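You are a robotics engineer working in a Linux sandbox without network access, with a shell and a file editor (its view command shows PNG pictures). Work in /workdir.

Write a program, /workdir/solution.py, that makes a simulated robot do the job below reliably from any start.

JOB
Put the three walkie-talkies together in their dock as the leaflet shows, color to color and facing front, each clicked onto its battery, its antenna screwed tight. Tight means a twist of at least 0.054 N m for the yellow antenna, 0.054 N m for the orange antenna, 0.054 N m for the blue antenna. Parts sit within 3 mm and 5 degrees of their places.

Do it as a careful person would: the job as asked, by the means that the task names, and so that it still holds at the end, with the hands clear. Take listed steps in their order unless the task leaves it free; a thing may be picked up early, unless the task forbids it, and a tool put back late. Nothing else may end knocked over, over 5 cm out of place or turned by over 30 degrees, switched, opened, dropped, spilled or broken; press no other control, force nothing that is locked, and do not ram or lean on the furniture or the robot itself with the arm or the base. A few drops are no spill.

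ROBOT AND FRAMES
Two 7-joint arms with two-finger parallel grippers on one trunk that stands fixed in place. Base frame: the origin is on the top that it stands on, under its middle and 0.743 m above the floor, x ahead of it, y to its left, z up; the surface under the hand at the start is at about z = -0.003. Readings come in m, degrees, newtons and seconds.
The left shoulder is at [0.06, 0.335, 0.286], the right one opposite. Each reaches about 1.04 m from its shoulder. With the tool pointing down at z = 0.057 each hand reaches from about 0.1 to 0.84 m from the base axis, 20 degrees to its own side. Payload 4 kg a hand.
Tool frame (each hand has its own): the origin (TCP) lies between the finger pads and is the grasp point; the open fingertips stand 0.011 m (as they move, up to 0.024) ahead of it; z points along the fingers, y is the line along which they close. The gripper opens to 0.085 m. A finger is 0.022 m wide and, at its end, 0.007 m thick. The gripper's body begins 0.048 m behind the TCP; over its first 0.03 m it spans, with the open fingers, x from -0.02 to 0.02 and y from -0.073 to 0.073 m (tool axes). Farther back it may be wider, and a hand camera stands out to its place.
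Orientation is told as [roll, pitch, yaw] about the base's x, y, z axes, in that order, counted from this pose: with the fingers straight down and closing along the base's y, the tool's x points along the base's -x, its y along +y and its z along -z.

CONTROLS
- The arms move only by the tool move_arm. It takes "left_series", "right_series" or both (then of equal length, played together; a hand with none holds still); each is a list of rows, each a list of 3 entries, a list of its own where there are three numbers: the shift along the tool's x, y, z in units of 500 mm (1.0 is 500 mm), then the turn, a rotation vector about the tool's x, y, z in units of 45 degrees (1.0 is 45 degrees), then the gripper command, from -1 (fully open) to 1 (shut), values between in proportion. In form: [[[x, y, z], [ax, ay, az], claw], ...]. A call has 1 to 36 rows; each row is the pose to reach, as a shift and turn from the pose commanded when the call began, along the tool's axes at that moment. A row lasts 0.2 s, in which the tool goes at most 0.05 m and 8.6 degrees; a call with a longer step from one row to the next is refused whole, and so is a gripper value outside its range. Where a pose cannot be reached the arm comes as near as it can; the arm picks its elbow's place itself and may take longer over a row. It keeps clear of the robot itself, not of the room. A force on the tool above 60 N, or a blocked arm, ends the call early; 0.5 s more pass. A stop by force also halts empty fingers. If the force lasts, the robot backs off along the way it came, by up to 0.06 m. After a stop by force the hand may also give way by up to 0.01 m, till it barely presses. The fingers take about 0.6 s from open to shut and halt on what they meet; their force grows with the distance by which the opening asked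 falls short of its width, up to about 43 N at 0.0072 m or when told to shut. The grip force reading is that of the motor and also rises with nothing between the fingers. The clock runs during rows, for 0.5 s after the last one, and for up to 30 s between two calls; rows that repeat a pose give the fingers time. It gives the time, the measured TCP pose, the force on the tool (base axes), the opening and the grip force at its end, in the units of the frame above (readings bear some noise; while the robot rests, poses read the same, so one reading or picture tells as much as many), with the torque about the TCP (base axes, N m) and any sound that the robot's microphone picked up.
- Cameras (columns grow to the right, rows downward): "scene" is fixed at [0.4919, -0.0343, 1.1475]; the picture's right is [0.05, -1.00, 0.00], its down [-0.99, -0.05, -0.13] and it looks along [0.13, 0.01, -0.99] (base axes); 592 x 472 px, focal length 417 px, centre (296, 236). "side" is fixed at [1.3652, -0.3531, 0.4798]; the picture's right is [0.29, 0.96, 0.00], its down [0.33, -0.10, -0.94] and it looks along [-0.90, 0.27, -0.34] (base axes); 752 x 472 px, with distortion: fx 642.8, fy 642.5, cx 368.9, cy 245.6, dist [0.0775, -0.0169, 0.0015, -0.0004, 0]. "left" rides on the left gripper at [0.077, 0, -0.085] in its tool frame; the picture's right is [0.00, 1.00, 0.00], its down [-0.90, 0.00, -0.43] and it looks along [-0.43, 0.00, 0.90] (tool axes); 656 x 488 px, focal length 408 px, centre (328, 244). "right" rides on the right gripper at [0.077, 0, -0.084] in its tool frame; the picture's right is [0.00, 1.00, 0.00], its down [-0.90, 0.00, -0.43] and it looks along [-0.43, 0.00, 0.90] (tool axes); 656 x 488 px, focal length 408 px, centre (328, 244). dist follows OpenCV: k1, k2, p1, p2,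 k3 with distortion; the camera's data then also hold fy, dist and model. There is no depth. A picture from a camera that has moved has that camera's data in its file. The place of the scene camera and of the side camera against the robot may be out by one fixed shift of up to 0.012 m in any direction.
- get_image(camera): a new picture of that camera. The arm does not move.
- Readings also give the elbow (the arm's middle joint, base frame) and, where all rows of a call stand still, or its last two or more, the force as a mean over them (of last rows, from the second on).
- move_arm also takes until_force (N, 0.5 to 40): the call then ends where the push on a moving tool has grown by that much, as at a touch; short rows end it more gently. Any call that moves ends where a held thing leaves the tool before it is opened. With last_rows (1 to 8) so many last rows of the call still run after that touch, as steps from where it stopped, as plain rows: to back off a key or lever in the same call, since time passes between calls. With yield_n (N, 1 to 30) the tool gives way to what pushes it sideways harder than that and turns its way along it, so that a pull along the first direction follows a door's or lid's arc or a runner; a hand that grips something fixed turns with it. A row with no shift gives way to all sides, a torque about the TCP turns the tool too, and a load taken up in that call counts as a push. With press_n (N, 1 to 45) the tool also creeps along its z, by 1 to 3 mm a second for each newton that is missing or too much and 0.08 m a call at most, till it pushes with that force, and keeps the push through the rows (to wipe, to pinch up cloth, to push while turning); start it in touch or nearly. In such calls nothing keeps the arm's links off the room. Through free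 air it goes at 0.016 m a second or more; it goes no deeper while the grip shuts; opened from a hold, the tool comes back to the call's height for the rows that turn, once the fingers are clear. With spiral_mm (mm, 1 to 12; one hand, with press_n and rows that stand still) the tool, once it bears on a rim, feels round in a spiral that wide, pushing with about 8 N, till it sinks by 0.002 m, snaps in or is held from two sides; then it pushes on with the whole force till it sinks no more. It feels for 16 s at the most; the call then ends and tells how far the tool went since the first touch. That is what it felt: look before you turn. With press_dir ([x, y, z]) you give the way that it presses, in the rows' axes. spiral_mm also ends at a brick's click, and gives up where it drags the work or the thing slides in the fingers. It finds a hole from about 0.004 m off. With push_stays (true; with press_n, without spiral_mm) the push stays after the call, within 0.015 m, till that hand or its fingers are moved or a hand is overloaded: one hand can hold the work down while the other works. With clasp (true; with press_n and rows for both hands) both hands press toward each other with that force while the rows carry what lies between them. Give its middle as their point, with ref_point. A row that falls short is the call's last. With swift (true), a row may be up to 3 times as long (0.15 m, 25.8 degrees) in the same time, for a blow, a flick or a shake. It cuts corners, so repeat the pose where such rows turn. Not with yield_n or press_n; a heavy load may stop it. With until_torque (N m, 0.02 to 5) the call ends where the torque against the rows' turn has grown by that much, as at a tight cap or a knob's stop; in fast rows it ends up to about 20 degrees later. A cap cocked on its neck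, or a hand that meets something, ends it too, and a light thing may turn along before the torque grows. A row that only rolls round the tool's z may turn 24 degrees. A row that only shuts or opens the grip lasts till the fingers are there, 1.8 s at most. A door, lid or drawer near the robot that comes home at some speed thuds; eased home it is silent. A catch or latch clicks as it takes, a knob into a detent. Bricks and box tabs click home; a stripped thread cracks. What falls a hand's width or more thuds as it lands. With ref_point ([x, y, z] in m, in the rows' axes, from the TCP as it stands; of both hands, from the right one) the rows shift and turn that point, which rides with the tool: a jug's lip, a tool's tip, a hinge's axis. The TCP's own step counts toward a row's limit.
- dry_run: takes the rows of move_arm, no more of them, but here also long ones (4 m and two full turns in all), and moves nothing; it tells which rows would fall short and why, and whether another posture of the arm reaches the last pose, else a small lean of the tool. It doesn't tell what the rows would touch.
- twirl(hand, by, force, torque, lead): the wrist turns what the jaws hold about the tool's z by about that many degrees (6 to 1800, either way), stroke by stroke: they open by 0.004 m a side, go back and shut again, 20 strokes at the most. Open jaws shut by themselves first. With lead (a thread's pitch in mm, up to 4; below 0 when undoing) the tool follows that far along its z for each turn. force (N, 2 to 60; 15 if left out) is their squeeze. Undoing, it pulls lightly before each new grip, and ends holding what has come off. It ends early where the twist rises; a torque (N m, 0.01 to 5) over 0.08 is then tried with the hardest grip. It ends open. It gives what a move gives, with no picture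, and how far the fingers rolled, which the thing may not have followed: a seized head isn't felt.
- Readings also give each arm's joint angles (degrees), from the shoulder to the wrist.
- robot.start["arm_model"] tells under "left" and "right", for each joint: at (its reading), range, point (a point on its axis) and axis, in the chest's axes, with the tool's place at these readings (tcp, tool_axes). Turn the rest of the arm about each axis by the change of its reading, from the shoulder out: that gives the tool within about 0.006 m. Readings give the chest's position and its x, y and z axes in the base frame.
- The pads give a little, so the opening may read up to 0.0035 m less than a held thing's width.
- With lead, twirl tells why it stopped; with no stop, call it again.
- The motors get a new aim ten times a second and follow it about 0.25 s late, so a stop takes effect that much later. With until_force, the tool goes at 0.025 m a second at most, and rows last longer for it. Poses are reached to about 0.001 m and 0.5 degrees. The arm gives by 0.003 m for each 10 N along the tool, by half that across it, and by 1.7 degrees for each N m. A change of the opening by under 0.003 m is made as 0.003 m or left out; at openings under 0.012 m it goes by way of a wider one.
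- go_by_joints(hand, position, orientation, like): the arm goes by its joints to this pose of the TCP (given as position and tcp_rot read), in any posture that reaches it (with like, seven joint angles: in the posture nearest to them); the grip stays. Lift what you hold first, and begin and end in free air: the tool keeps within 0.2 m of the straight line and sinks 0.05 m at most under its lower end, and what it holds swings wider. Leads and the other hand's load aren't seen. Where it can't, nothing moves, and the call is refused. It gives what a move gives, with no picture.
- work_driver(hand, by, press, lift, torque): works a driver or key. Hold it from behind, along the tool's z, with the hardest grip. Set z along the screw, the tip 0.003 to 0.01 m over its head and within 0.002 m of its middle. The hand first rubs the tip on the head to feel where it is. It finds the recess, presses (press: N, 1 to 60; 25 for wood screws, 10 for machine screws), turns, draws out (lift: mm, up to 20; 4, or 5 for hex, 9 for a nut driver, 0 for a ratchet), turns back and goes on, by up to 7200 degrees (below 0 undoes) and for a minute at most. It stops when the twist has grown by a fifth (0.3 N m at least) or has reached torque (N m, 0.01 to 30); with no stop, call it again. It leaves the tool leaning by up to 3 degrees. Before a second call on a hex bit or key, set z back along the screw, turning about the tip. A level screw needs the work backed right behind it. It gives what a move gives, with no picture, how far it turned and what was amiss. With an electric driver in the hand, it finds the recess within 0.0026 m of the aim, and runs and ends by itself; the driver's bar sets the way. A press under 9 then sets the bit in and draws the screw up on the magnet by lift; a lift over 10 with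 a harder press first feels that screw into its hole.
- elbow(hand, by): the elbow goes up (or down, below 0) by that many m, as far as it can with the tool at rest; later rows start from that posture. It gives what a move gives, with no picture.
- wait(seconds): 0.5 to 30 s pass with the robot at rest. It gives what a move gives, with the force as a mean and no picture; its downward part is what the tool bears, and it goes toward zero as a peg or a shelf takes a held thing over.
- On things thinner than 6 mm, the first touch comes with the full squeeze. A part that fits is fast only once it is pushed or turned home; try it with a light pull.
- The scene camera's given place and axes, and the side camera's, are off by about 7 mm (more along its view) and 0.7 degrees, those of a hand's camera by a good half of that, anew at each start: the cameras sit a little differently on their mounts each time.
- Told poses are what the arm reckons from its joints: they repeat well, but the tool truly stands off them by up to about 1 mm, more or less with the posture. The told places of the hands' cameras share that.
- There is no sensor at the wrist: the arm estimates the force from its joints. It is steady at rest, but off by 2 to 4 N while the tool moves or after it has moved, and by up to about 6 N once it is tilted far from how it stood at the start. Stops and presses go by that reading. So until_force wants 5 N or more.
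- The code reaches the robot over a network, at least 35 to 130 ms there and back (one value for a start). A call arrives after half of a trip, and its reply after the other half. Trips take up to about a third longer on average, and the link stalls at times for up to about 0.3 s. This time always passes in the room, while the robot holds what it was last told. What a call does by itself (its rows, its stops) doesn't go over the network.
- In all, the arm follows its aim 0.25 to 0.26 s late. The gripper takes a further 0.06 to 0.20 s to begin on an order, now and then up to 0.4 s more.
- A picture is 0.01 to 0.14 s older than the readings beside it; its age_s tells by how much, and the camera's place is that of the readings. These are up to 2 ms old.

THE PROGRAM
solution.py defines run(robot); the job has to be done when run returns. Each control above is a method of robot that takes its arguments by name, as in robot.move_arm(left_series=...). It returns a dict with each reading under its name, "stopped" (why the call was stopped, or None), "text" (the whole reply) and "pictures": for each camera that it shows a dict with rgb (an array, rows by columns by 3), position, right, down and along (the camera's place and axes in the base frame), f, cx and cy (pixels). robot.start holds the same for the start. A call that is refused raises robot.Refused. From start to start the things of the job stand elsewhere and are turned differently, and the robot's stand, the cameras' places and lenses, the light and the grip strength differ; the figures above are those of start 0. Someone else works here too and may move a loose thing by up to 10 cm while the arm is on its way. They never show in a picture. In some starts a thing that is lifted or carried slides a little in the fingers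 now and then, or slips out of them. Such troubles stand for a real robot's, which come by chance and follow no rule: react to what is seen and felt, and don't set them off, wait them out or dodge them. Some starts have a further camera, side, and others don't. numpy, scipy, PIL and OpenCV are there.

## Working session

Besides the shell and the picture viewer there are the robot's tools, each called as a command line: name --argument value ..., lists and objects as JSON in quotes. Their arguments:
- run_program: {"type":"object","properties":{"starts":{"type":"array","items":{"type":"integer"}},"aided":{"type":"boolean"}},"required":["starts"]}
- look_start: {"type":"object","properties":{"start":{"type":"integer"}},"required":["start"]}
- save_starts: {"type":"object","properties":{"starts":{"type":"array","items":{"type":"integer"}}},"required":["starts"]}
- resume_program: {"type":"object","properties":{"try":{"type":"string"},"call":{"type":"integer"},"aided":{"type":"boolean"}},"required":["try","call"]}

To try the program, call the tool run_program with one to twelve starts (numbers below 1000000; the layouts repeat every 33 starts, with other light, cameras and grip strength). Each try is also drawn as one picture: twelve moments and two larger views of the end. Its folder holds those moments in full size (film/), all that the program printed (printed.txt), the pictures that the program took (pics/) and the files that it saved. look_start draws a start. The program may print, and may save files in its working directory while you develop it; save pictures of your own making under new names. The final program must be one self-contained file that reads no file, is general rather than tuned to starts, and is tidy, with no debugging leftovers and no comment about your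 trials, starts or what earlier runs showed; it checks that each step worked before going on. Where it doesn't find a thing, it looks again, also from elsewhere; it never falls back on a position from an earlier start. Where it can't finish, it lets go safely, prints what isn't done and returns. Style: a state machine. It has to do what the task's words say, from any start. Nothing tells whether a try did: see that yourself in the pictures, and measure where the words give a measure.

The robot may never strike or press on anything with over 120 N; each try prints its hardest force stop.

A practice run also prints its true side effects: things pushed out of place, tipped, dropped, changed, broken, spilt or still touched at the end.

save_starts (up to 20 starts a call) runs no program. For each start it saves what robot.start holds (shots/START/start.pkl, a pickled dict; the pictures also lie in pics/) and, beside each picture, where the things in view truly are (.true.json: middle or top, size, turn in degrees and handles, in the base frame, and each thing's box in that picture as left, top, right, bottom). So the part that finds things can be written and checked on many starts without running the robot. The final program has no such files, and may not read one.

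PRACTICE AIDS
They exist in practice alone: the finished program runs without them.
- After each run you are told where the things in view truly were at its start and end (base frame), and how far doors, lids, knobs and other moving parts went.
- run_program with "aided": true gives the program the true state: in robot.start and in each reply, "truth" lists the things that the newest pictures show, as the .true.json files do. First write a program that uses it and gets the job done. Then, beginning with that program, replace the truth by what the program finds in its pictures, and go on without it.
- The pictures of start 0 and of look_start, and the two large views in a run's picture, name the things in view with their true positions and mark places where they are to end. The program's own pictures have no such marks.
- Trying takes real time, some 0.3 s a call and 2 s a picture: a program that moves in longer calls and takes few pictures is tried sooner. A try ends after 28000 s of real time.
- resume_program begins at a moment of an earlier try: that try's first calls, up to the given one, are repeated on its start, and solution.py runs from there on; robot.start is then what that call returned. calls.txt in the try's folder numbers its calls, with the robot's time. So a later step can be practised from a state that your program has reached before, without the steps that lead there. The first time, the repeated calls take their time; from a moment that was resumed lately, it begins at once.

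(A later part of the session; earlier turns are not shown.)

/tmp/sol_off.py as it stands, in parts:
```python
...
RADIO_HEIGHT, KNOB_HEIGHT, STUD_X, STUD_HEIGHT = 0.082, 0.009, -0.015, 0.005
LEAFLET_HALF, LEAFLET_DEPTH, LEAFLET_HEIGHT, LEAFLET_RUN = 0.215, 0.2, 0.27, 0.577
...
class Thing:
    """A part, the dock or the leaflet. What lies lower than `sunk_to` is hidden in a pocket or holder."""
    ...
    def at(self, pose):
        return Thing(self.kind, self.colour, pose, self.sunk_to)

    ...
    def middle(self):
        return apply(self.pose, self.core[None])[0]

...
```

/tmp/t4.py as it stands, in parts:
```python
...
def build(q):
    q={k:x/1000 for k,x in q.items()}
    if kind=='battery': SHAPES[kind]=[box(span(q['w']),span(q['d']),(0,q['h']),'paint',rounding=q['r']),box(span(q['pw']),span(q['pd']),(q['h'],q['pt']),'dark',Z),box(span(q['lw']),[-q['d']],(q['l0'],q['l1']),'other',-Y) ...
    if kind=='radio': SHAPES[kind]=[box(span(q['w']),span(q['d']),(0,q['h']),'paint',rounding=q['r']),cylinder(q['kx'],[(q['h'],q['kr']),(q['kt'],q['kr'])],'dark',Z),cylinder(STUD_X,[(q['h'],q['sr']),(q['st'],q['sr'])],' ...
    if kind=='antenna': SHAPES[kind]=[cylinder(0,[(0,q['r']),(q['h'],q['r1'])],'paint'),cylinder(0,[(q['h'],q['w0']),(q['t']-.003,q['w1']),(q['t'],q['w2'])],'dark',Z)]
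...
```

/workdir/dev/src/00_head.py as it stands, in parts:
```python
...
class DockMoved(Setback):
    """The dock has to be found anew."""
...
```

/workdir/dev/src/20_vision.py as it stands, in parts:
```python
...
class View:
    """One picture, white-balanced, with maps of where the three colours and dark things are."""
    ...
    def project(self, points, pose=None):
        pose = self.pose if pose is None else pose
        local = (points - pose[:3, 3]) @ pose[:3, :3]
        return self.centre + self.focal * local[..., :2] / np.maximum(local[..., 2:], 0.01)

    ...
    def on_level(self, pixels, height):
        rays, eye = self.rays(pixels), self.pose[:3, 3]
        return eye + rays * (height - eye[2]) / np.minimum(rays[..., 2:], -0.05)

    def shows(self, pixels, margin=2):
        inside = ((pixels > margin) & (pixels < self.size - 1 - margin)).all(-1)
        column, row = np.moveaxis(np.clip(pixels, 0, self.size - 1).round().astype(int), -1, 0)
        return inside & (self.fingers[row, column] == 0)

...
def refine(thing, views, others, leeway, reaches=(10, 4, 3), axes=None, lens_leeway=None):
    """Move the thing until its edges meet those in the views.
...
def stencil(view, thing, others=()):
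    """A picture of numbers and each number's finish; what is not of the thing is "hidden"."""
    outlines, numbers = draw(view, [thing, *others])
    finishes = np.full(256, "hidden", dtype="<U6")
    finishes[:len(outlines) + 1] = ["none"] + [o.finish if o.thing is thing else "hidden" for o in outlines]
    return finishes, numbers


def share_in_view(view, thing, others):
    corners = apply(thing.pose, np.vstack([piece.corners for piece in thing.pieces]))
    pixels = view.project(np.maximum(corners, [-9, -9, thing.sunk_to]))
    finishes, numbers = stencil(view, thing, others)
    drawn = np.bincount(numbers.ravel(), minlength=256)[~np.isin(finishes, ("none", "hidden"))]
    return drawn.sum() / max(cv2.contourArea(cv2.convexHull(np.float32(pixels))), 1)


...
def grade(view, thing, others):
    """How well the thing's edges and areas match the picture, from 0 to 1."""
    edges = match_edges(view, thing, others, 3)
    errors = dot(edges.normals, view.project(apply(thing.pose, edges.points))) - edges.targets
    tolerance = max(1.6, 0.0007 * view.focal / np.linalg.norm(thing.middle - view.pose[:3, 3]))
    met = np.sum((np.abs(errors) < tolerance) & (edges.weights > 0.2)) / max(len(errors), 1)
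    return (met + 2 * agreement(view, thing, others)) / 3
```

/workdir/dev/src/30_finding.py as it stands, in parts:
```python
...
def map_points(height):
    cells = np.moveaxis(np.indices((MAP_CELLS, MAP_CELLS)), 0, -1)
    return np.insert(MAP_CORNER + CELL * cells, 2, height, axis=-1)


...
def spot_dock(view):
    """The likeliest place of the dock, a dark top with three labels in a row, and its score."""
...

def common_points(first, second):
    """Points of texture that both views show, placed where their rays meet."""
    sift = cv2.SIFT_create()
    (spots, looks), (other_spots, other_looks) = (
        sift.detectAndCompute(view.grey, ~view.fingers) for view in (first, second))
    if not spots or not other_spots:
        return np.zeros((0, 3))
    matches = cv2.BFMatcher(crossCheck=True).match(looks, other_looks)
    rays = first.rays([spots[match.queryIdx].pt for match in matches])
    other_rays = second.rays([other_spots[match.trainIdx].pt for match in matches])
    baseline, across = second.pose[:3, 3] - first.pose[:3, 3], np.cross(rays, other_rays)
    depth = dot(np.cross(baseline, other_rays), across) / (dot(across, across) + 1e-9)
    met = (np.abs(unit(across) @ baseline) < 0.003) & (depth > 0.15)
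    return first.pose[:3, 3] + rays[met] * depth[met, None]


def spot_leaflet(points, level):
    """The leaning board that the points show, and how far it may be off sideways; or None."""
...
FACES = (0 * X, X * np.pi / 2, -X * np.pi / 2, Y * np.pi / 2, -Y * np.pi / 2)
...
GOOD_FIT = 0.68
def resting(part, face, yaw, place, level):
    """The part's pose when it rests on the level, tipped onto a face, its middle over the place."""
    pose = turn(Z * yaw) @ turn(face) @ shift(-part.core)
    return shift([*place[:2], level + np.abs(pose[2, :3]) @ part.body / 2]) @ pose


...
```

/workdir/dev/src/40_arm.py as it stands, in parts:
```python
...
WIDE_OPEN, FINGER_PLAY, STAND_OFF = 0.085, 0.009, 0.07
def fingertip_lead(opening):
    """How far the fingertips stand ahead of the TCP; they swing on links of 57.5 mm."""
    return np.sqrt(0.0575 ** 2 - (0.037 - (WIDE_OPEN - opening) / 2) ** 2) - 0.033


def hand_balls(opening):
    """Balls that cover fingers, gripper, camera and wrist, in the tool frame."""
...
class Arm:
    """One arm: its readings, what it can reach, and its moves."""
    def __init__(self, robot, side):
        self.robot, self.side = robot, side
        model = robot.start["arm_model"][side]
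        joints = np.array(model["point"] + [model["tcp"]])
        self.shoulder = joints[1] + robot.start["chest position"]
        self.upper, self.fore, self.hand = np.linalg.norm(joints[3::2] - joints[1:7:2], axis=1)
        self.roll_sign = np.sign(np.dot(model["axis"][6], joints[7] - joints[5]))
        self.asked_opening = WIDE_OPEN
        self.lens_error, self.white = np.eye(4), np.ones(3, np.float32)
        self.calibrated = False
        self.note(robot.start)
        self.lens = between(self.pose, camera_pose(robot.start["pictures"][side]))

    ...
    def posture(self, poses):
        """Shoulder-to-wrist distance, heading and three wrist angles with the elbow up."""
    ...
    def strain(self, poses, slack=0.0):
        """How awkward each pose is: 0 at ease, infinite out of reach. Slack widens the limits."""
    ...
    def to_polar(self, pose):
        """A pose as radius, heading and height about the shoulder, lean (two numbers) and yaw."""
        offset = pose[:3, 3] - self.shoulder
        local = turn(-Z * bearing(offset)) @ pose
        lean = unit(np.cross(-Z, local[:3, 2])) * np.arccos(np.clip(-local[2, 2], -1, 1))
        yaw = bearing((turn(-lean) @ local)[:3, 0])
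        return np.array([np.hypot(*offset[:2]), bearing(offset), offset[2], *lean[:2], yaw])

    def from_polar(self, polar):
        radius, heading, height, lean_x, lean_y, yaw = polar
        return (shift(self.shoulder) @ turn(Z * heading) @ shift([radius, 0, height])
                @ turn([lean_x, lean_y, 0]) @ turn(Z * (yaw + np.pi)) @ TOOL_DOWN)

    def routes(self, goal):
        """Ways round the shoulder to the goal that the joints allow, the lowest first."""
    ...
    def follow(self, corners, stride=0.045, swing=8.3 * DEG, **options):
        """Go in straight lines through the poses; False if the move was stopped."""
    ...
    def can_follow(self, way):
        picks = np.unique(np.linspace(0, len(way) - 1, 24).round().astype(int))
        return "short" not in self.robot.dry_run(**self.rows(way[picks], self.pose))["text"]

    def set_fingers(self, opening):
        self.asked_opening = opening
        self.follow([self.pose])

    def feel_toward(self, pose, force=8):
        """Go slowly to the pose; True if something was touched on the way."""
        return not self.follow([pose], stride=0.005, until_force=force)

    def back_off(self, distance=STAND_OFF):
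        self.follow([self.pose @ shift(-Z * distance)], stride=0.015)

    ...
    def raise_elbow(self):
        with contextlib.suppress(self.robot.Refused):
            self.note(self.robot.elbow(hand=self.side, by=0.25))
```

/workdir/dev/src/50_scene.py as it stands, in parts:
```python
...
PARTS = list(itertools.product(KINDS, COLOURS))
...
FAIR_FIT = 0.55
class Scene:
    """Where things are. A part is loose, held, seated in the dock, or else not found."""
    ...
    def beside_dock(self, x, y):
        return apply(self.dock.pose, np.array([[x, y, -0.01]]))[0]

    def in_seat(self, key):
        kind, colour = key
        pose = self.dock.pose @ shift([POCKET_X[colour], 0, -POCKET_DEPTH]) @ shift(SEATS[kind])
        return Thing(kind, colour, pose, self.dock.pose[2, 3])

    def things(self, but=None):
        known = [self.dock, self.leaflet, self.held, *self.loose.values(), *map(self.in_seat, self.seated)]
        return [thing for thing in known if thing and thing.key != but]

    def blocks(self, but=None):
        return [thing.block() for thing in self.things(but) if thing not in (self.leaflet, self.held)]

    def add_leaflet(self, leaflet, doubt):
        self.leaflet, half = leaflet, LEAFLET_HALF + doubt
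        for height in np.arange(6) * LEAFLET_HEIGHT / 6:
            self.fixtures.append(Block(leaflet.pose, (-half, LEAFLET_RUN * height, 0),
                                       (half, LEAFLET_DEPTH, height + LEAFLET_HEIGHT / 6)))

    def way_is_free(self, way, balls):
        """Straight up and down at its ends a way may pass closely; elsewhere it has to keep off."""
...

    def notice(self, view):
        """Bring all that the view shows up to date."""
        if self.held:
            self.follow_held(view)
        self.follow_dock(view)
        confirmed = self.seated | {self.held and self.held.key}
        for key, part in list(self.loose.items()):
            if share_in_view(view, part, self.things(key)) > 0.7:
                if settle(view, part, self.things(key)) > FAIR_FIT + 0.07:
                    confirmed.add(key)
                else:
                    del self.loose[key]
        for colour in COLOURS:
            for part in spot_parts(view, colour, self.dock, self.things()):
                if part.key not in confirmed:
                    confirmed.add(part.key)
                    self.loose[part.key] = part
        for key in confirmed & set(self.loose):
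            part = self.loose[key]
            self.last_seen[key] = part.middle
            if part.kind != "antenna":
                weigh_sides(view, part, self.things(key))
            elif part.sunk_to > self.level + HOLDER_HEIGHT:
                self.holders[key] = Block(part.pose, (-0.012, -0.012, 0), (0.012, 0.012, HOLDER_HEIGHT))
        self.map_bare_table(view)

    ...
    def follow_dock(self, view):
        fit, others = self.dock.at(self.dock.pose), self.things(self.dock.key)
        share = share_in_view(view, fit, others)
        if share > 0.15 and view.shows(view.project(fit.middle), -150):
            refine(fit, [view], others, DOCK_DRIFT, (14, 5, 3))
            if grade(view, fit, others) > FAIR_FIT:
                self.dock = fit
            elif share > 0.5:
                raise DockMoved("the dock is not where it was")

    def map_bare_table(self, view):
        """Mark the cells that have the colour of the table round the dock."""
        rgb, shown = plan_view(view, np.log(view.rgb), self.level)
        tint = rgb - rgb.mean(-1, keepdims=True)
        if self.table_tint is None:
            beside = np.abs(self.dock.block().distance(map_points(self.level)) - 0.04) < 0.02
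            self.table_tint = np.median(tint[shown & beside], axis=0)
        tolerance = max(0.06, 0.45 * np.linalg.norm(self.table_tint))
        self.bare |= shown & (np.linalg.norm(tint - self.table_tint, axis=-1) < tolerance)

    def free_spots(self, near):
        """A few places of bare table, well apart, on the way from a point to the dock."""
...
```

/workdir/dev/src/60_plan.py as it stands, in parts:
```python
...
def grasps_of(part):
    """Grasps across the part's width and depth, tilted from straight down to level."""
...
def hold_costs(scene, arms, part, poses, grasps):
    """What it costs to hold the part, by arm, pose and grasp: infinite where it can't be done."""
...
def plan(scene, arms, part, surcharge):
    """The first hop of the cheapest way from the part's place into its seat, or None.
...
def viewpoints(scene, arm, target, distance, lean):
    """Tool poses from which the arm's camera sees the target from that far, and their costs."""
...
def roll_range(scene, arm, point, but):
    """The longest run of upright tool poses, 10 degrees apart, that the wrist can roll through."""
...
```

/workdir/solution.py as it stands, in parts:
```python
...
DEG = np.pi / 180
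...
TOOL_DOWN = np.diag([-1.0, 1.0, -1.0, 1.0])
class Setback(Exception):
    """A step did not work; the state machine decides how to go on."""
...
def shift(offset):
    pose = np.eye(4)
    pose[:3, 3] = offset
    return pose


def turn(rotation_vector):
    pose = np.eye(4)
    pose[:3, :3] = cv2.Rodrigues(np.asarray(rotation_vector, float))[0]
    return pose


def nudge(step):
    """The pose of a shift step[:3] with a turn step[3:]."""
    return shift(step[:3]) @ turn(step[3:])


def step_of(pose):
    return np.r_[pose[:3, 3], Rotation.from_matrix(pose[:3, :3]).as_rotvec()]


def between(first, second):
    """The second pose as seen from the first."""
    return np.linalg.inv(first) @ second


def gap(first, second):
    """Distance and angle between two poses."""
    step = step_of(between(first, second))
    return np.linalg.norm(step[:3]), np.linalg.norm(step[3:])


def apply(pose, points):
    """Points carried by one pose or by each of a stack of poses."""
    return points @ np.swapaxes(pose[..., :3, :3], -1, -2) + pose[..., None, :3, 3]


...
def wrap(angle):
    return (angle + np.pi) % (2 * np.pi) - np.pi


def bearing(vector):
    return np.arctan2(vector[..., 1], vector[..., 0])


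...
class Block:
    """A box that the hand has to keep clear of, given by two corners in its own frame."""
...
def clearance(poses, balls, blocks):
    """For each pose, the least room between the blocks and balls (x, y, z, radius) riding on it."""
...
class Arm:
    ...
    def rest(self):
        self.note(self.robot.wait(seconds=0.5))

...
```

```bash
cd /workdir && cat > dev/src/70_hands.py <<'EOF'


# ---------------------------------------------------------------- moving and looking

class Hands:
    """Moves and looks with one arm at a time; the other waits aside."""

    def __init__(self, robot):
        self.robot = robot
        self.arms = [Arm(robot, side) for side in ("left", "right")]
        self.arm = self.arms[0]
        self.scene = Scene(self.arms)

    def travel(self, arm, goal):
        """Go to the goal by a free way; False if there is none or the arm falls short."""
        if arm is not self.arm:
            self.park()
            self.arm = arm
        if abs(arm.joints[2]) > 50 * DEG:
            arm.raise_elbow()
        balls, held = hand_balls(max(arm.opening, arm.asked_opening)), self.scene.held
        if held:
            points = np.array(list(itertools.product(*np.linspace(held.low, held.high, 3).T)))
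            balls = np.vstack([balls, np.insert(apply(self.scene.in_hand, points), 3, 0, axis=1)])
        ways = (way for way in arm.routes(goal) if self.scene.way_is_free(way, balls))
        for way in itertools.islice(ways, 4):
            if arm.can_follow(way):
                self.move([*way[1:], goal])
                distance, angle = gap(arm.pose, goal)
                return distance < 0.006 and angle < 3 * DEG
        return False

    def move(self, poses, **options):
        went = self.arm.follow(poses, **options)
        self.check_hold()
        if not went:
            raise Setback(f"the {self.arm.side} arm was stopped: {self.arm.stopped}")

    def check_hold(self):
        scene, part = self.scene, self.scene.held
        if part:
            part.pose = self.arm.pose @ scene.in_hand
            scene.last_seen[part.key] = part.middle
            if self.arm.opening < 0.005:
                scene.held = None
                raise Setback(f"the {part} slipped out of the fingers")

    def park(self):
        arm = self.arm
        yaw = np.clip(arm.to_polar(arm.pose)[5], -1.5, 1.5)
        for heading in np.sign(arm.shoulder[1]) * np.array([60, 40, 80]) * DEG:
            if self.travel(arm, arm.from_polar([0.38, heading, 0.1, 0, 0, yaw])):
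                return
        raise Setback(f"the {arm.side} arm finds no way aside")

    def park_both(self):
        for self.arm in sorted(self.arms, key=lambda arm: arm is not self.arm):
            self.park()

    def photo(self, camera=None):
        picture = self.robot.get_image(camera=camera or self.arm.side)["pictures"]
        return View(picture[camera]) if camera else View(picture[self.arm.side], self.arm)

    def look(self, target, distance, arms, lean=(0, 0, 0), dislike=None):
        """A view of the target from the handiest pose, or None. `dislike` prices tool poses."""
        options = []
        for arm in [self.arm] if self.scene.held else arms:
            poses, costs = viewpoints(self.scene, arm, target, distance, np.multiply(lean, DEG))
            costs += [0.4 * gap(arm.pose, pose)[1] + 1.5 * (arm is not self.arm) for pose in poses]
            costs += dislike(poses) if dislike else 0
            options += [(cost, arm, pose) for cost, pose in zip(costs, poses) if np.isfinite(cost)]
        for _, arm, pose in sorted(options, key=lambda option: option[0])[:24:4]:
            if not self.scene.held and arm.pose[2, 3] > self.scene.level + 0.07:
                arm.asked_opening = WIDE_OPEN
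            if self.travel(arm, pose):
                return self.photo()
        return None

    def take(self, part, grasp):
        """From the stand-off, close the fingers on the part and lift it a little."""
        arm, goal = self.arm, part.pose @ grasp.pose
        self.move([goal @ shift(-Z * (STAND_OFF - 0.005))])
        if arm.feel_toward(goal, 10) and gap(arm.pose, goal)[0] > 0.004:
            raise Setback(f"the fingers met something on their way to the {part}")
        arm.set_fingers(0)
        if abs(arm.opening - grasp.width + 0.001) > 0.004:
            raise Setback(f"the fingers did not close squarely on the {part}")
        miss = step_of(between(arm.pose, goal)) * [1, 0, 1, 0, 1, 0]
        self.scene.in_hand = nudge(miss) @ np.linalg.inv(grasp.pose)
        self.scene.held, part.sunk_to = self.scene.loose.pop(part.key), -np.inf
        self.move([shift(Z * 0.024) @ arm.pose], stride=0.008)

    def lower_onto(self, target, heights, offset=(0, 0, 0)):
        """Bring the held part down to the pose `target()`, looking from each height on the way.

        Returns how far above that pose it came to rest.
        """
        def hand_at(height):
            return shift(Z * height + offset) @ target() @ np.linalg.inv(self.scene.in_hand)

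        part = self.scene.held
        if not self.travel(self.arm, hand_at(heights[0])):
            raise Setback(f"there is no way to carry the {part} there")
        self.scene.notice(self.photo())
        for height in heights[1:]:
            self.move([hand_at(height)] * 2, stride=0.015)
            self.scene.notice(self.photo())
        self.move([hand_at(heights[-1] - 0.002)])
        for force in (7, 12):
            self.arm.feel_toward(hand_at(-0.006), force)
            self.check_hold()
            proud = part.pose[2, 3] - target()[2, 3]
            if proud < 0.005:
                break
        return proud

    def let_go(self):
        self.arm.set_fingers(min(self.arm.opening + FINGER_PLAY + 0.002, WIDE_OPEN))
        self.scene.held = None
EOF
cat > dev/src/80_job.py <<'EOF'


# ---------------------------------------------------------------- the job

State = Enum("State", "CLEAR_VIEW FIND_DOCK FIND_LEAFLET CALIBRATE SURVEY CHOOSE SEARCH EXAMINE PICK "
                      "SET_DOWN INSERT CLICK SCREW CHECK RECOVER PUT_AWAY INSPECT WITHDRAW DONE")

# Wrist roll, distance and lean of the views of the dock that show how a hand's camera is mounted.
CALIBRATION_VIEWS = ((100, 0.28, (0, 0, 0)), (50, 0.21, (15, 0, 0)), (0, 0.26, (0, 22, 0)),
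                     (-50, 0.21, (-15, 0, 0)), (-100, 0.19, (0, 0, 0)))
# How far above its seat a part rests before it is clicked or screwed home.
FIRST_REST = {"battery": 0.0, "radio": 0.001, "antenna": 0.003}
SURE_MARGIN = 70e-6
CLICK_FORCE = 50
TIGHT_TWIST, THREAD_PITCH = 0.1, 0.001
MOST_SETBACKS = 10


class Job:
    """The state machine: each state is the method of its name, which returns the next state."""

    def __init__(self, robot):
        self.robot, self.hands = robot, Hands(robot)
        self.scene = self.hands.scene
        self.arms, self.key, self.hop = [], None, None
        self.finished, self.abandoned = set(), set()
        self.setbacks, self.grasps_tried = Counter(), Counter()

    def run(self):
        state = State.CLEAR_VIEW
        while state is not State.DONE:
            try:
                state = getattr(self, state.name.lower())()
            except (Setback, self.robot.Refused) as setback:
                print(f"{state.name.lower()}: {setback}")
                state = self.after_setback(state, setback)
        missing = [f"{colour} {kind}" for kind, colour in PARTS if (kind, colour) not in self.finished]
        print(f"Not done: {', '.join(missing)}." if missing else "All three walkie-talkies are assembled.")

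    def after_setback(self, state, setback):
        if state is State.WITHDRAW:
            return State.DONE
        self.setbacks[self.key] += 1
        if self.setbacks[self.key] >= MOST_SETBACKS:
            if self.key is None or self.setbacks[self.key] > MOST_SETBACKS + 3:
                return State.WITHDRAW
            self.abandoned.add(self.key)
        return State.FIND_DOCK if isinstance(setback, DockMoved) else State.RECOVER

    def observe(self, target, distance, dislike=None):
        view = self.hands.look(target, distance, self.arms, dislike=dislike)
        if view:
            self.scene.notice(view)
        return view

    # -- getting to know the scene

    def clear_view(self):
        self.hands.park_both()
        return State.FIND_DOCK

    def find_dock(self):
        cameras = [name for name in self.robot.start["pictures"] if name in ("scene", "side")]
        hints = sorted((spot_dock(self.hands.photo(name)) for name in cameras), key=lambda hint: -hint[0])
        places = [dock.middle for dock in [self.scene.dock, *(hint[1] for hint in hints)] if dock]
        places += [np.array([x, y, 0]) for x in (0.45, 0.75, 0.2) for y in (0, 0.35, -0.35)]
        for place in places:
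            for _ in range(2):
                view = self.hands.look(place, 0.5, self.arms or self.hands.arms)
                score, dock = spot_dock(view) if view else (0, None)
                if score < 0.4:
                    break
                if self.scene.accept_dock(view, dock):
                    return State.SURVEY if self.arms else State.FIND_LEAFLET
                place = dock.middle
        print("The dock was not found within reach.")
        return State.WITHDRAW

    def find_leaflet(self):
        scene, points = self.scene, np.zeros((0, 3))
        places = [scene.beside_dock(x, y) for y in (0.12, 0.3, -0.2) for x in (-0.25, 0.25)]
        for _ in range(6):
            place = places.pop(0)
            views = [self.hands.look(place + side * scene.dock.pose[:3, 0], 0.5, self.hands.arms)
                     for side in (0.035, -0.035)]
            if all(views):
                points = np.vstack([points, common_points(*views)])
            seen_before = scene.leaflet
            scene.leaflet, doubt = spot_leaflet(points, scene.level)
            if scene.leaflet and (doubt < 0.06 or seen_before):
                scene.fence_leaflet(doubt)
                break
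            if scene.leaflet:
                places.insert(0, scene.leaflet.pose[:3, 3] + Z * 0.03)
        scene.headroom = 0.112
        return State.CALIBRATE

    def calibrate(self):
        """Fit the dock and each hand camera's mounting and white to views from all round."""
        dock, self.arms = self.scene.dock, []
        for arm in sorted(self.hands.arms, key=lambda arm: arm is not self.hands.arm):
            way_round = np.copysign(DEG, arm.posture(arm.pose)[4])
            views = [self.hands.look(dock.pose[:3, 3], distance, [arm], lean,
                                     lambda poses: 3 * np.abs(arm.posture(poses)[4] - roll * way_round))
                     for roll, distance, lean in CALIBRATION_VIEWS]
            if calibrate_camera(arm, [view for view in views if view], dock):
                self.arms.append(arm)
        if not self.arms:
            raise DockMoved("neither hand gets good views of the dock")
        return State.SURVEY

    def survey(self):
        places = [self.scene.beside_dock(x, y) for x, y in ((-0.29, -0.05), (0, 0.08), (0.29, -0.05))]
        for place in sorted(places, key=lambda place: np.linalg.norm(place - self.hands.arm.shoulder)):
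            self.observe(place, 0.36)
        return State.CHOOSE

    # -- one part after the other

    def choose(self):
        """Take the cheapest part of the leaflet's present step."""
        scene = self.scene
        due = [key for number, key in enumerate(PARTS) if key not in self.finished | self.abandoned
               and (number < 3 or PARTS[number - 3] in self.finished)]
        due = [scene.held.key] if scene.held else [key for key in due if key[0] == due[0][0]]
        if not due:
            return State.INSPECT
        for self.key in due:
            if self.key in self.abandoned:
                return State.PUT_AWAY
            if self.key in scene.seated:
                return self.fastening()
            if self.key not in scene.loose and not scene.held:
                return State.SEARCH
        hops = [plan(scene, self.arms, scene.held or scene.loose[self.key], self.surcharge) for self.key in due]
        self.hop = min(filter(None, hops), key=lambda hop: hop.cost, default=self.hop)
        if not any(hops):
            if scene.held:
                return State.PUT_AWAY
            self.setbacks[self.key] += 3
            raise Setback(f"no hand can get at the {scene.loose.pop(self.key)}")
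        self.key = self.hop.key
        return self.placing() if scene.held else State.PICK if self.is_sure() else State.EXAMINE

    def surcharge(self, arm, grasp):
        if self.scene.held:
            return 0 if arm is self.hop.arm and grasp.name == self.hop.grasp.name else np.inf
        return 0.5 * (arm is not self.hands.arm) + 1.5 * self.grasps_tried[self.key, arm, grasp.name]

    def is_sure(self):
        votes = self.scene.loose[self.key].votes
        return self.key[0] == "antenna" or votes[0] - votes[1:].max() > SURE_MARGIN

    def placing(self):
        return State.INSERT if self.hop.stop is None else State.SET_DOWN

    def fastening(self):
        return {"battery": State.CHECK, "radio": State.CLICK, "antenna": State.SCREW}[self.key[0]]

    def search(self):
        """Look where the part or its like was last seen, then ever farther round the dock."""
        scene = self.scene
        seen = sorted(scene.last_seen, key=lambda key: (key != self.key, key[0] != self.key[0]))
        start = np.r_[scene.last_seen[seen[0]][:2], scene.level + 0.03] if seen else scene.dock.middle
        places = [scene.beside_dock(x, y) for x in (-0.44, -0.22, 0, 0.22, 0.44) for y in (-0.15, 0.05, 0.25)]
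        places.sort(key=lambda place: np.linalg.norm(place - start))
        for place in [start, start, *places]:
            facing = self.hands.arm.pose[:3, 0]
            self.observe(place, 0.33, lambda poses: np.abs(poses[:, :3, 0] @ facing))
            if self.key in scene.loose:
                return State.CHOOSE
        print(f"The {Thing(*self.key)} is nowhere to be seen.")
        self.abandoned.add(self.key)
        return State.CHOOSE

    def examine(self):
        """Look from several sides until it is plain which way round the part is."""
        for angle in (0, 50, -50, 90):
            part = self.scene.loose[self.key]
            side = turn(Z * angle * DEG)[:3, :3] @ part.pose[:3, 1 if part.pose[2, 2] > 0.7 else 0]
            self.observe(part.middle, 0.21, lambda poses: -3 * np.abs(poses[:, :3, 0] @ side))
            if self.key not in self.scene.loose or self.is_sure():
                return State.CHOOSE
        raise Setback(f"can't tell the front of the {self.scene.loose.pop(self.key)} from its back")

    def pick(self):
        _, key, arm, grasp, _ = self.hop
        planned = self.scene.loose[key].pose
        self.grasps_tried[key, arm, grasp.name] += 1
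        arm.asked_opening = grasp.width + FINGER_PLAY
        if not self.hands.travel(arm, planned @ grasp.pose @ shift(-Z * STAND_OFF)):
            raise Setback(f"the {arm.side} hand finds no way to the {self.scene.loose[key]}")
        self.scene.notice(self.hands.photo(), expected=key)
        part = self.scene.loose.get(key)
        if part is None or np.any(np.greater(gap(planned, part.pose), (0.008, 8 * DEG))):
            self.grasps_tried[key, arm, grasp.name] -= 1
            raise Setback(f"the {Thing(*key)} is not where it was")
        self.hands.take(part, grasp)
        return self.placing()

    def set_down(self):
        part = self.scene.held
        if abs(self.hands.lower_onto(lambda: self.hop.stop, (0.025,))) > 0.007:
            self.scene.bare &= np.linalg.norm(map_points(part.middle[2]) - part.middle, axis=-1) > 0.03
            raise Setback(f"the {part} does not meet the table where expected")
        self.hands.let_go()
        self.scene.loose[self.key] = part
        self.hands.arm.back_off()
        self.scene.notice(self.hands.photo(), expected=self.key)
        self.setbacks[self.key] += 0.5
        if self.setbacks[self.key] > MOST_SETBACKS:
            self.abandoned.add(self.key)
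        return State.CHOOSE

    def insert(self):
        scene, part = self.scene, self.scene.held
        twist = np.eye(4)
        if part.kind == "antenna":
            seats = np.array([scene.in_seat(self.key).pose @ turn(Z * yaw * DEG) for yaw in range(0, 360, 10)])
            rolls = self.hop.arm.posture(seats @ self.hop.grasp.pose)[4]
            costs = hold_costs(scene, [self.hop.arm], part, seats, [self.hop.grasp]).ravel()
            twist = between(seats[0], seats[np.argmin(costs + np.abs(rolls + 120 * DEG))])
        heights = (0.07, 0.016)
        for x, y in ((0, 0), (0, 0), (2, 0), (-2, 0), (0, 2), (0, -2)):
            proud = self.hands.lower_onto(lambda: scene.in_seat(self.key).pose @ twist, heights,
                                          scene.dock.pose[:3, :2] @ [x, y] / 1000)
            if abs(proud - FIRST_REST[part.kind]) < 0.0032:
                self.hands.let_go()
                scene.seated.add(self.key)
                return self.fastening()
            self.hands.move([shift(Z * 0.012) @ self.hands.arm.pose], stride=0.01)
            heights = (0.016,)
        print(f"The {part} does not go into its seat; it is set down and taken anew.")
        self.setbacks[self.key] += 3
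        return State.PUT_AWAY

    def click(self):
        """Press on the radio's top with the fingertips, either side of knob and stud."""
        hands, radio = self.hands, self.scene.in_seat(self.key)
        hands.arm.back_off(0.05)
        spread = 0.013
        tips = np.array([shift([-0.002, 0, RADIO_HEIGHT + fingertip_lead(spread)]) @ turn(Z * yaw) @ TOOL_DOWN
                         for yaw in (0, np.pi)])
        _, arm, tip = min(((arm.strain(radio.pose @ tip) + gap(arm.pose, radio.pose @ tip)[1] / 3
                            + (arm is not hands.arm), arm, tip) for arm in self.arms for tip in tips),
                          key=lambda option: option[0])
        arm.asked_opening = spread
        if not hands.travel(arm, shift(Z * 0.02) @ radio.pose @ tip):
            raise Setback(f"no hand gets over the {radio}")
        self.confirm_seated()
        top = self.scene.in_seat(self.key).pose @ tip
        if not arm.feel_toward(shift(-Z * 0.008) @ top) or gap(arm.pose, top)[0] > 0.005:
            raise Setback(f"the top of the {radio} is not at its height")
        clicked = "snap" in arm.heard or "click" in arm.heard
        for _ in range(12):
            if clicked or arm.force[2] > CLICK_FORCE or not arm.follow([arm.pose @ shift(Z * 0.002)]):
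                break
            clicked = "snap" in arm.heard or "click" in arm.heard
        if not clicked:
            self.setbacks[self.key] += 3
            raise Setback(f"the {radio} was not heard to click")
        return State.CHECK

    def screw(self):
        """Turn the antenna, stroke by stroke, until the twist left in the wrist shows it tight."""
        hands, antenna = self.hands, self.scene.in_seat(self.key)
        grasp = grasps_of(antenna)[0]
        point = (antenna.pose @ grasp.pose)[:3, 3]
        arm, stroke = max(((arm, roll_range(self.scene, arm, point, self.key)) for arm in self.arms),
                          key=lambda option: len(option[1]) + 8 * (option[0] is hands.arm))
        if len(stroke) < 4:
            raise Setback(f"no hand has room to turn the {antenna}")
        if np.any(np.greater(gap(arm.pose, stroke[0]), (0.012, 25 * DEG))):
            hands.arm.back_off()
            arm.asked_opening = grasp.width + FINGER_PLAY
            if not hands.travel(arm, shift(Z * STAND_OFF) @ stroke[0]):
                raise Setback(f"no hand gets over the {antenna}")
            self.confirm_seated()
        start = shift(self.scene.in_seat(self.key).middle - antenna.middle) @ stroke[0]
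        hands.move([start], stride=0.01)
        angle = (len(stroke) - 1) * 10 * DEG
        for _ in range(int(5 * 2 * np.pi / angle) + 1):
            arm.set_fingers(grasp.width - 0.0048)
            if arm.opening < grasp.width - 0.003:
                raise Setback(f"the {antenna} is not between the fingers")
            arm.roll(angle, THREAD_PITCH * angle / (2 * np.pi))
            loaded = arm.moment[2]
            arm.set_fingers(grasp.width + FINGER_PLAY)
            twist = abs(loaded - arm.moment[2])
            if twist > TIGHT_TWIST:
                print(f"The {antenna} holds a twist of {twist:.2f} N m.")
                return State.CHECK
            arm.roll(-angle)
        self.setbacks[self.key] += 3
        raise Setback(f"the {antenna} does not get tight")

    def confirm_seated(self):
        view, part = self.hands.photo(), self.scene.in_seat(self.key)
        self.scene.notice(view)
        if not self.scene.is_seated(view, self.key):
            self.scene.seated.remove(self.key)
            raise Setback(f"the {part} is not in its seat")

    def check(self):
        self.hands.arm.back_off(0.08)
        self.confirm_seated()
        self.finished.add(self.key)
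        return State.CHOOSE

    # -- setbacks and the end

    def recover(self):
        """Get clear of what the hand was at."""
        arm = self.hands.arm
        if self.scene.held:
            self.hands.move([shift(Z * 0.03) @ arm.pose], stride=0.01)
        elif clearance(arm.pose, hand_balls(arm.opening), self.scene.blocks()) < 0.008:
            if arm.asked_opening < arm.opening - 0.002:
                self.hands.let_go()
            arm.back_off()
        return State.CHOOSE if self.arms else State.FIND_DOCK

    def put_away(self):
        """Set the held part down on the table."""
        scene, part = self.scene, self.scene.held
        stops = np.array([resting(part, face, yaw * DEG, spot, scene.level) for face in FACES
                          for spot in scene.free_spots(part.middle) for yaw in range(0, 360, 30)])
        costs = hold_costs(scene, [self.hop.arm], part, stops.reshape(-1, 4, 4), [self.hop.grasp])
        if np.isinf(costs).all():
            raise Setback(f"there is no place to set the {part} down")
        self.hop = self.hop._replace(stop=stops[costs.argmin()])
        return State.SET_DOWN

    def inspect(self):
        """Look at the whole dock from its front."""
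        self.key, front = None, -self.scene.dock.pose[:3, 1]
        view = self.observe(self.scene.dock.middle + Z * 0.1, 0.32, lambda poses: -2 * poses[:, :3, 0] @ front)
        amiss = {key for key in self.finished if view and not self.scene.is_seated(view, key)}
        if amiss:
            self.finished -= amiss
            raise Setback(f"not in place: {', '.join(str(Thing(*key)) for key in amiss)}")
        return State.WITHDRAW

    def withdraw(self):
        arm = self.hands.arm
        if self.scene.held:
            arm.feel_toward(shift(Z * (self.scene.level - arm.pose[2, 3])) @ arm.pose)
            self.hands.let_go()
            arm.back_off()
        self.hands.park_both()
        return State.DONE


def run(robot):
    Job(robot).run()
EOF
python3 - <<'EOF'
p='/workdir/dev/src/50_scene.py'; s=open(p).read()
s=s.replace('''    def add_leaflet(self, leaflet, doubt):
        self.leaflet, half = leaflet, LEAFLET_HALF + doubt
''','''    def fence_leaflet(self, doubt):
        half = LEAFLET_HALF + doubt
''').replace("Block(leaflet.pose,","Block(self.leaflet.pose,")
s=s.replace('''    def notice(self, view):
        """Bring all that the view shows up to date."""''','''    def notice(self, view, expected=None):
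        """Bring all that the view shows up to date; the expected part has to be in it."""''')
s=s.replace("if share_in_view(view, part, self.things(key)) > 0.7:","if key == expected or share_in_view(view, part, self.things(key)) > 0.75:")
s=s.replace("share > 0.15 and view.shows(view.project(fit.middle), -150)","share > 0.1")
s=s.replace('''    def map_bare_table''','''    def accept_dock(self, view, dock):
        """Take a rough sighting as the dock if it can be fitted to the view."""
        former, self.dock = self.dock, dock
        if former:
            dock.pose = shift(view.on_level(view.project(dock.middle), former.middle[2]) - dock.middle) @ dock.pose
        for reach in (14, 8, 3):
            refine(dock, [view], self.things(dock.key), [0.02, 0.02, 0 if former else 0.01, 0, 0, 0.1], [reach])
        if share_in_view(view, dock, []) < 0.7 or grade(view, dock, self.things(dock.key)) < FAIR_FIT + 0.07:
            self.dock = former
        return self.dock is dock

    def is_seated(self, view, key):
        part, others = self.in_seat(key), self.things(key)
        if share_in_view(view, part, others) < 0.25:
            return True
        refine(part, [view], others, [0.002, 0.002, 0.001, 0.01, 0.01, 0.03], (6, 3))
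        return grade(view, part, others) > FAIR_FIT

    def map_bare_table''')
open(p,'w').write(s)
p='/workdir/dev/src/30_finding.py'; s=open(p).read()
s=s.replace('''def common_points''','''def calibrate_camera(arm, views, dock):
    """Fit the dock and the mounting of the arm's camera, and take its white from the dock's grey."""
    if len(views) < 3:
        return False
    refine(dock, views, [], [0.01, 0.01, 0.01, 0, 0, 0.05], (24, 12, 6, 3),
           lens_leeway=[0.003, 0.003, 0.004, 0.006, 0.006, 0.006])
    if np.median([grade(view, dock, []) for view in views]) < GOOD_FIT:
        raise DockMoved("the views of the dock do not agree")
    finishes, numbers = stencil(views[0], dock)
    white = np.median(views[0].rgb[(finishes == "grey")[numbers]], axis=0) * arm.white * [1.03, 1, 0.97]
    arm.white = np.float32(white / white.mean())
    return True


def common_points''')
open(p,'w').write(s)
p='/workdir/dev/src/40_arm.py'; s=open(p).read()
s=s.replace("        self.calibrated = False\n","")
open(p,'w').write(s)
EOF
cat > dev/hook.py <<'EOF'


# ---------------------------------------------------------------- DEV HOOK
import builtins, pickle, time, traceback
_f=open('dbg.txt','w'); _T={}; _now=[0]; _pic=[0]; _t0=time.time()
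np.set_printoptions(precision=1,suppress=True,linewidth=200)
def dbg(*a): builtins.print('%.0f'%_now[0],*a,file=_f,flush=True)
def print(*a): builtins.print(*a); dbg('PRINT',*a)
def _true(key):
    return _T.get('walkie-talkie dock' if key[0]=='dock' else f"{key[1]} {'walkie-talkie' if key[0]=='radio' else key[0]}")
def _err(th):
    t=_true(th.key)
    if not t: return ''
    h={'battery':.033,'radio':.046,'antenna':.0375,'dock':-.021}[th.kind]
    c=apply(th.pose,np.array([[0,0,h]]))[0]
    return 'err%s yaw %.0f tilt %.0f/%.0f'%((c-t['centre'])*1000,0 if th.kind=='antenna' else wrap(bearing(th.pose[:3,0])-t['yaw']*DEG)/DEG,np.arccos(np.clip(th.pose[2,2],-1,1))/DEG,t['tilt'])
class _Robot:
    def __init__(s,r): s.r=r; s.start=r.start; s.Refused=r.Refused; s.n=0
    def __getattr__(s,name):
        def call(**k):
            s.n+=1; o=getattr(s.r,name)(**k); _now[0]=o.get('time_s',_now[0])
            if name=='get_image':
                _pic[0]=s.n
                for t in o.get('truth') or []: _T[t['name']]=t
            elif name=='dry_run':
                if 'short' in o['text']: dbg('   dry',o['text'][:260])
            else:
                h=k.get('hand') or ('left' if 'left_series' in k else 'right')
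                dbg('   .',s.n,name[:5],h[0],len(k.get(h+'_series',[])),np.array(o[h+'_position'])*1000,'j',np.round(o[h+'_joint angles']).astype(int),'F',o[h+'_contact_force'],'Mz',o[h+'_moment'][2],'op',o[h+'_opening'],o[h+'_grip_force'],'STOP '+o['stopped'][:70] if o['stopped'] else '','HEARD '+str(o['heard']) if o.get('heard') else '')
            return o
        return call
def _wrap(owner,name,after):
    f=getattr(owner,name) if owner else globals()[name]
    def g(*a,**k):
        t=time.process_time(); r=f(*a,**k); after(r,time.process_time()-t,*a,**k); return r
    setattr(owner,name,g) if owner else globals().__setitem__(name,g)
def _state(name):
    f=getattr(Job,name)
    def g(j):
        dbg('==',name.upper(),*(j.key or ()))
        if name=='choose':
            r=[a.robot for a in j.hands.arms]
            for a in j.hands.arms: a.robot=None
            pickle.dump(_plain(j),open('state%03d.pkl'%r[0].n,'wb'))
            for a in j.hands.arms: a.robot=r[0]
        return f(j)
    setattr(Job,name,g)
def _th(t): return t and (t.kind,t.colour,t.pose,t.sunk_to,t.votes)
def _sc(s,bare=True): return dict(dock=_th(s.dock),leaflet=_th(s.leaflet),held=_th(s.held),in_hand=s.in_hand,loose=[_th(t) for t in s.loose.values()],seated=set(s.seated),fix=[(b.pose,b.half) for b in s.fixtures],bare=np.packbits(s.bare) if bare else None,tint=s.table_tint)
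def _plain(j): return dict(scene=_sc(j.scene),arms=[dict(a.__dict__) for a in j.hands.arms],cal=[a.side for a in j.arms],active=j.hands.arm.side)
for _s in State:
    if _s is not State.DONE: _state(_s.name.lower())
def _photo(v,dt,h,camera=None):
    if not camera: pickle.dump(dict(scene=_sc(h.scene,False),arm={k:x for k,x in h.arm.__dict__.items() if k!='robot'},told=v.told,focal=v.focal),open('view%03d.pkl'%_pic[0],'wb'))
_wrap(Hands,'photo',_photo)
_notice=Scene.notice
def _n(s,v,expected=None):
    before=dict(s.loose); d0=s.dock; ih=s.in_hand; t=time.process_time()
    if s.held: prior=_err(s.held)
    try: _notice(s,v,expected)
    finally:
        o=s.things(s.dock.key)
        dbg(' pic',_pic[0],'%.1fs'%(time.process_time()-t),'dock %s sh %.2f g %.2f'%(s.dock is not d0,share_in_view(v,s.dock,o),grade(v,s.dock,o)),_err(s.dock))
        if s.held: dbg('  held g %.2f'%grade(v,s.held,s.things(s.held.key)),'moved',step_of(between(ih,s.in_hand))*[1e3,1e3,1e3,57,57,57],_err(s.held),'prior',prior)
        for k in before:
            if k not in s.loose: dbg('  LOST',*k,'%.2f'%grade(v,before[k],s.things(k)),_err(before[k]))
        for k,p in s.loose.items():
            if before.get(k) is not p or k==expected: dbg('  NEW' if before.get(k) is not p else '  exp',p,'g %.2f m %.0f'%(grade(v,p,s.things(k)),(p.votes[0]-p.votes[1:].max())*1e6),_err(p))
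Scene.notice=_n
_wrap(None,'plan',lambda h,dt,s,arms,p,*a: dbg(' plan %.1fs'%dt,p,h and ('%.2f'%h.cost,h.arm.side,h.grasp.name[:2],h.stop is not None and (h.stop[:3,3]*1000,round(h.stop[2,2])))))
_wrap(None,'calibrate_camera',lambda r,dt,a,V,d: dbg(' calib',a.side,len(V),step_of(a.lens_error)*[1e3,1e3,1e3,57,57,57],[round(grade(v,d,[]),2).item() for v in V],_err(d)))
_wrap(None,'spot_leaflet',lambda r,dt,P,l: dbg(' leaflet',len(P),r[0] and r[0].pose[:3,3]*1000,r[1]))
_wrap(None,'spot_dock',lambda r,dt,v: dbg(' spot_dock',_pic[0],'%.2f'%r[0],r[1].pose[:2,3]*1000))
_wrap(Scene,'accept_dock',lambda r,dt,s,v,d: dbg(' accept',r,'%.2f'%grade(v,d,s.things(d.key)),_err(d)))
_wrap(Scene,'is_seated',lambda r,dt,s,v,k: dbg(' is_seated',*k,r,'sh %.2f g %.2f'%(share_in_view(v,s.in_seat(k),s.things(k)),grade(v,s.in_seat(k),s.things(k))),_err(s.in_seat(k))))
_wrap(Hands,'lower_onto',lambda r,dt,*a: dbg(' proud %.1f'%(r*1000)))
_wrap(Hands,'travel',lambda r,dt,h,a,g: r or dbg(' NO TRAVEL',a.side,g[:3,3]*1000,np.array(a.posture(g))*[1e3,57.3,57.3,57.3,57.3],'%.1fs'%dt))
def run(robot):
    try: Job(_Robot(robot)).run()
    except Exception: dbg(traceback.format_exc()); raise
    finally: builtins.print('sim %.0f real %.0f cpu %.0f'%(_now[0],time.time()-_t0,time.process_time()))
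EOF
cat > dev/build.py <<'EOF'
# build.py [final]: concatenate dev/src (+ dev/hook.py) -> solution.py
import glob,sys
s=''.join(open(f).read() for f in sorted(glob.glob('/workdir/dev/src/*.py')))
if 'final' not in sys.argv: s+=open('/workdir/dev/hook.py').read()
compile(s,'solution.py','exec'); open('/workdir/solution.py','w').write(s); print(s.count('\n'),'lines')
EOF
python3 dev/build.py; python3 -m pyflakes solution.py 2>&1 | head
```

```text
1611 lines
python3.13: No module named pyflakes
```

run_program --starts '[5,12]' --aided true

```text
start 5: the program ran to its end; ended at 503 s after 367 calls; force stops 0; side effects: none; picture: runs/014_start5/film.png
truly, at the start (base frame, m): yellow battery middle [0.645, -0.157, 0.035], turned -51.0 degrees; orange battery middle [0.56, -0.211, 0.035], turned 134.0 degrees; blue battery middle [0.682, -0.093, 0.035], turned 134.0 degrees; yellow walkie-talkie middle [0.194, 0.104, 0.048], turned 140.0 degrees; yellow antenna middle [0.738, -0.15, 0.039], turned 134.0 degrees; orange walkie-talkie middle [0.202, 0.207, 0.048], turned 140.0 degrees; orange antenna middle [0.677, -0.21, 0.039], turned 134.0 degrees; blue walkie-talkie middle [0.302, 0.235, 0.048], turned 140.0 degrees; blue antenna middle [0.616, -0.269, 0.039], turned 134.0 degrees; walkie-talkie leaflet middle [0.393, -0.458, 0.13], turned 131.0 degrees; walkie-talkie dock middle [0.407, -0.066, 0.019], turned 141.0 degrees; walkie-talkie tray middle [0.225, 0.188, 0.004], turned 140.0 degrees
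truly, at the end (base frame, m): yellow battery middle [0.476, -0.123, 0.045], turned 140.0 degrees; orange battery middle [0.407, -0.067, 0.045], turned 141.0 degrees; blue battery middle [0.339, -0.012, 0.045], turned 140.0 degrees; yellow walkie-talkie middle [0.476, -0.123, 0.116], turned 140.0 degrees; yellow antenna middle [0.487, -0.133, 0.191], turned 139.0 degrees; orange walkie-talkie middle [0.407, -0.067, 0.116], turned 141.0 degrees; orange antenna middle [0.419, -0.076, 0.192], turned 54.0 degrees; blue walkie-talkie middle [0.339, -0.012, 0.116], turned 140.0 degrees; blue antenna middle [0.351, -0.021, 0.19], turned -75.0 degrees; walkie-talkie leaflet middle [0.393, -0.458, 0.13], turned 131.0 degrees
The orange battery does not go into its seat; it is set down and taken anew.
pick: the right hand finds no way to the orange battery
pick: the right hand finds no way to the yellow radio
pick: the right hand finds no way to the orange radio
The blue antenna holds a twist of 0.13 N m.
The orange antenna holds a twist of 0.14 N m.
The yellow antenna holds a twist of 0.14 N m.
All three walkie-talkies are assembled.
sim 503 real 462 cpu 31

start 12: the program ran to its end; ended at 601 s after 418 calls; force stops 0; side effects: none; picture: runs/014_start12/film.png
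truly, at the start (base frame, m): yellow battery middle [0.525, -0.117, 0.027], turned 80.0 degrees; orange battery middle [0.445, -0.09, 0.027], turned 41.0 degrees; blue battery middle [0.609, -0.132, 0.027], turned 80.0 degrees; yellow walkie-talkie middle [0.451, 0.408, 0.04], turned 93.0 degrees; yellow antenna middle [0.596, -0.211, 0.032], turned 80.0 degrees; orange walkie-talkie middle [0.524, 0.452, 0.01], turned -162.0 degrees; orange antenna middle [0.512, -0.196, 0.032], turned 80.0 degrees; blue walkie-talkie middle [0.621, 0.418, 0.04], turned 93.0 degrees; blue antenna middle [0.428, -0.182, 0.032], turned 80.0 degrees; walkie-talkie dock middle [0.469, 0.167, 0.011], turned 88.0 degrees; battery tray middle [0.52, -0.152, -0.002], turned 80.0 degrees; walkie-talkie leaflet middle [0.251, -0.097, 0.123], turned 86.0 degrees
truly, at the end (base frame, m): yellow battery middle [0.466, 0.083, 0.037], turned 88.0 degrees; orange battery middle [0.469, 0.17, 0.037], turned 88.0 degrees; blue battery middle [0.472, 0.258, 0.037], turned 87.0 degrees; yellow walkie-talkie middle [0.466, 0.083, 0.108], turned 88.0 degrees; yellow antenna middle [0.466, 0.068, 0.182], turned 0.0 degrees; orange walkie-talkie middle [0.469, 0.17, 0.108], turned 88.0 degrees; orange antenna middle [0.468, 0.155, 0.184], turned -17.0 degrees; blue walkie-talkie middle [0.472, 0.258, 0.108], turned 87.0 degrees; blue antenna middle [0.471, 0.243, 0.182], turned -165.0 degrees
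pick: the left hand finds no way to the orange battery
insert: there is no way to carry the orange battery there
The orange battery does not go into its seat; it is set down and taken anew.
The blue antenna holds a twist of 0.15 N m.
The yellow antenna holds a twist of 0.20 N m.
The orange antenna holds a twist of 0.12 N m.
All three walkie-talkies are assembled.
sim 601 real 563 cpu 37
```

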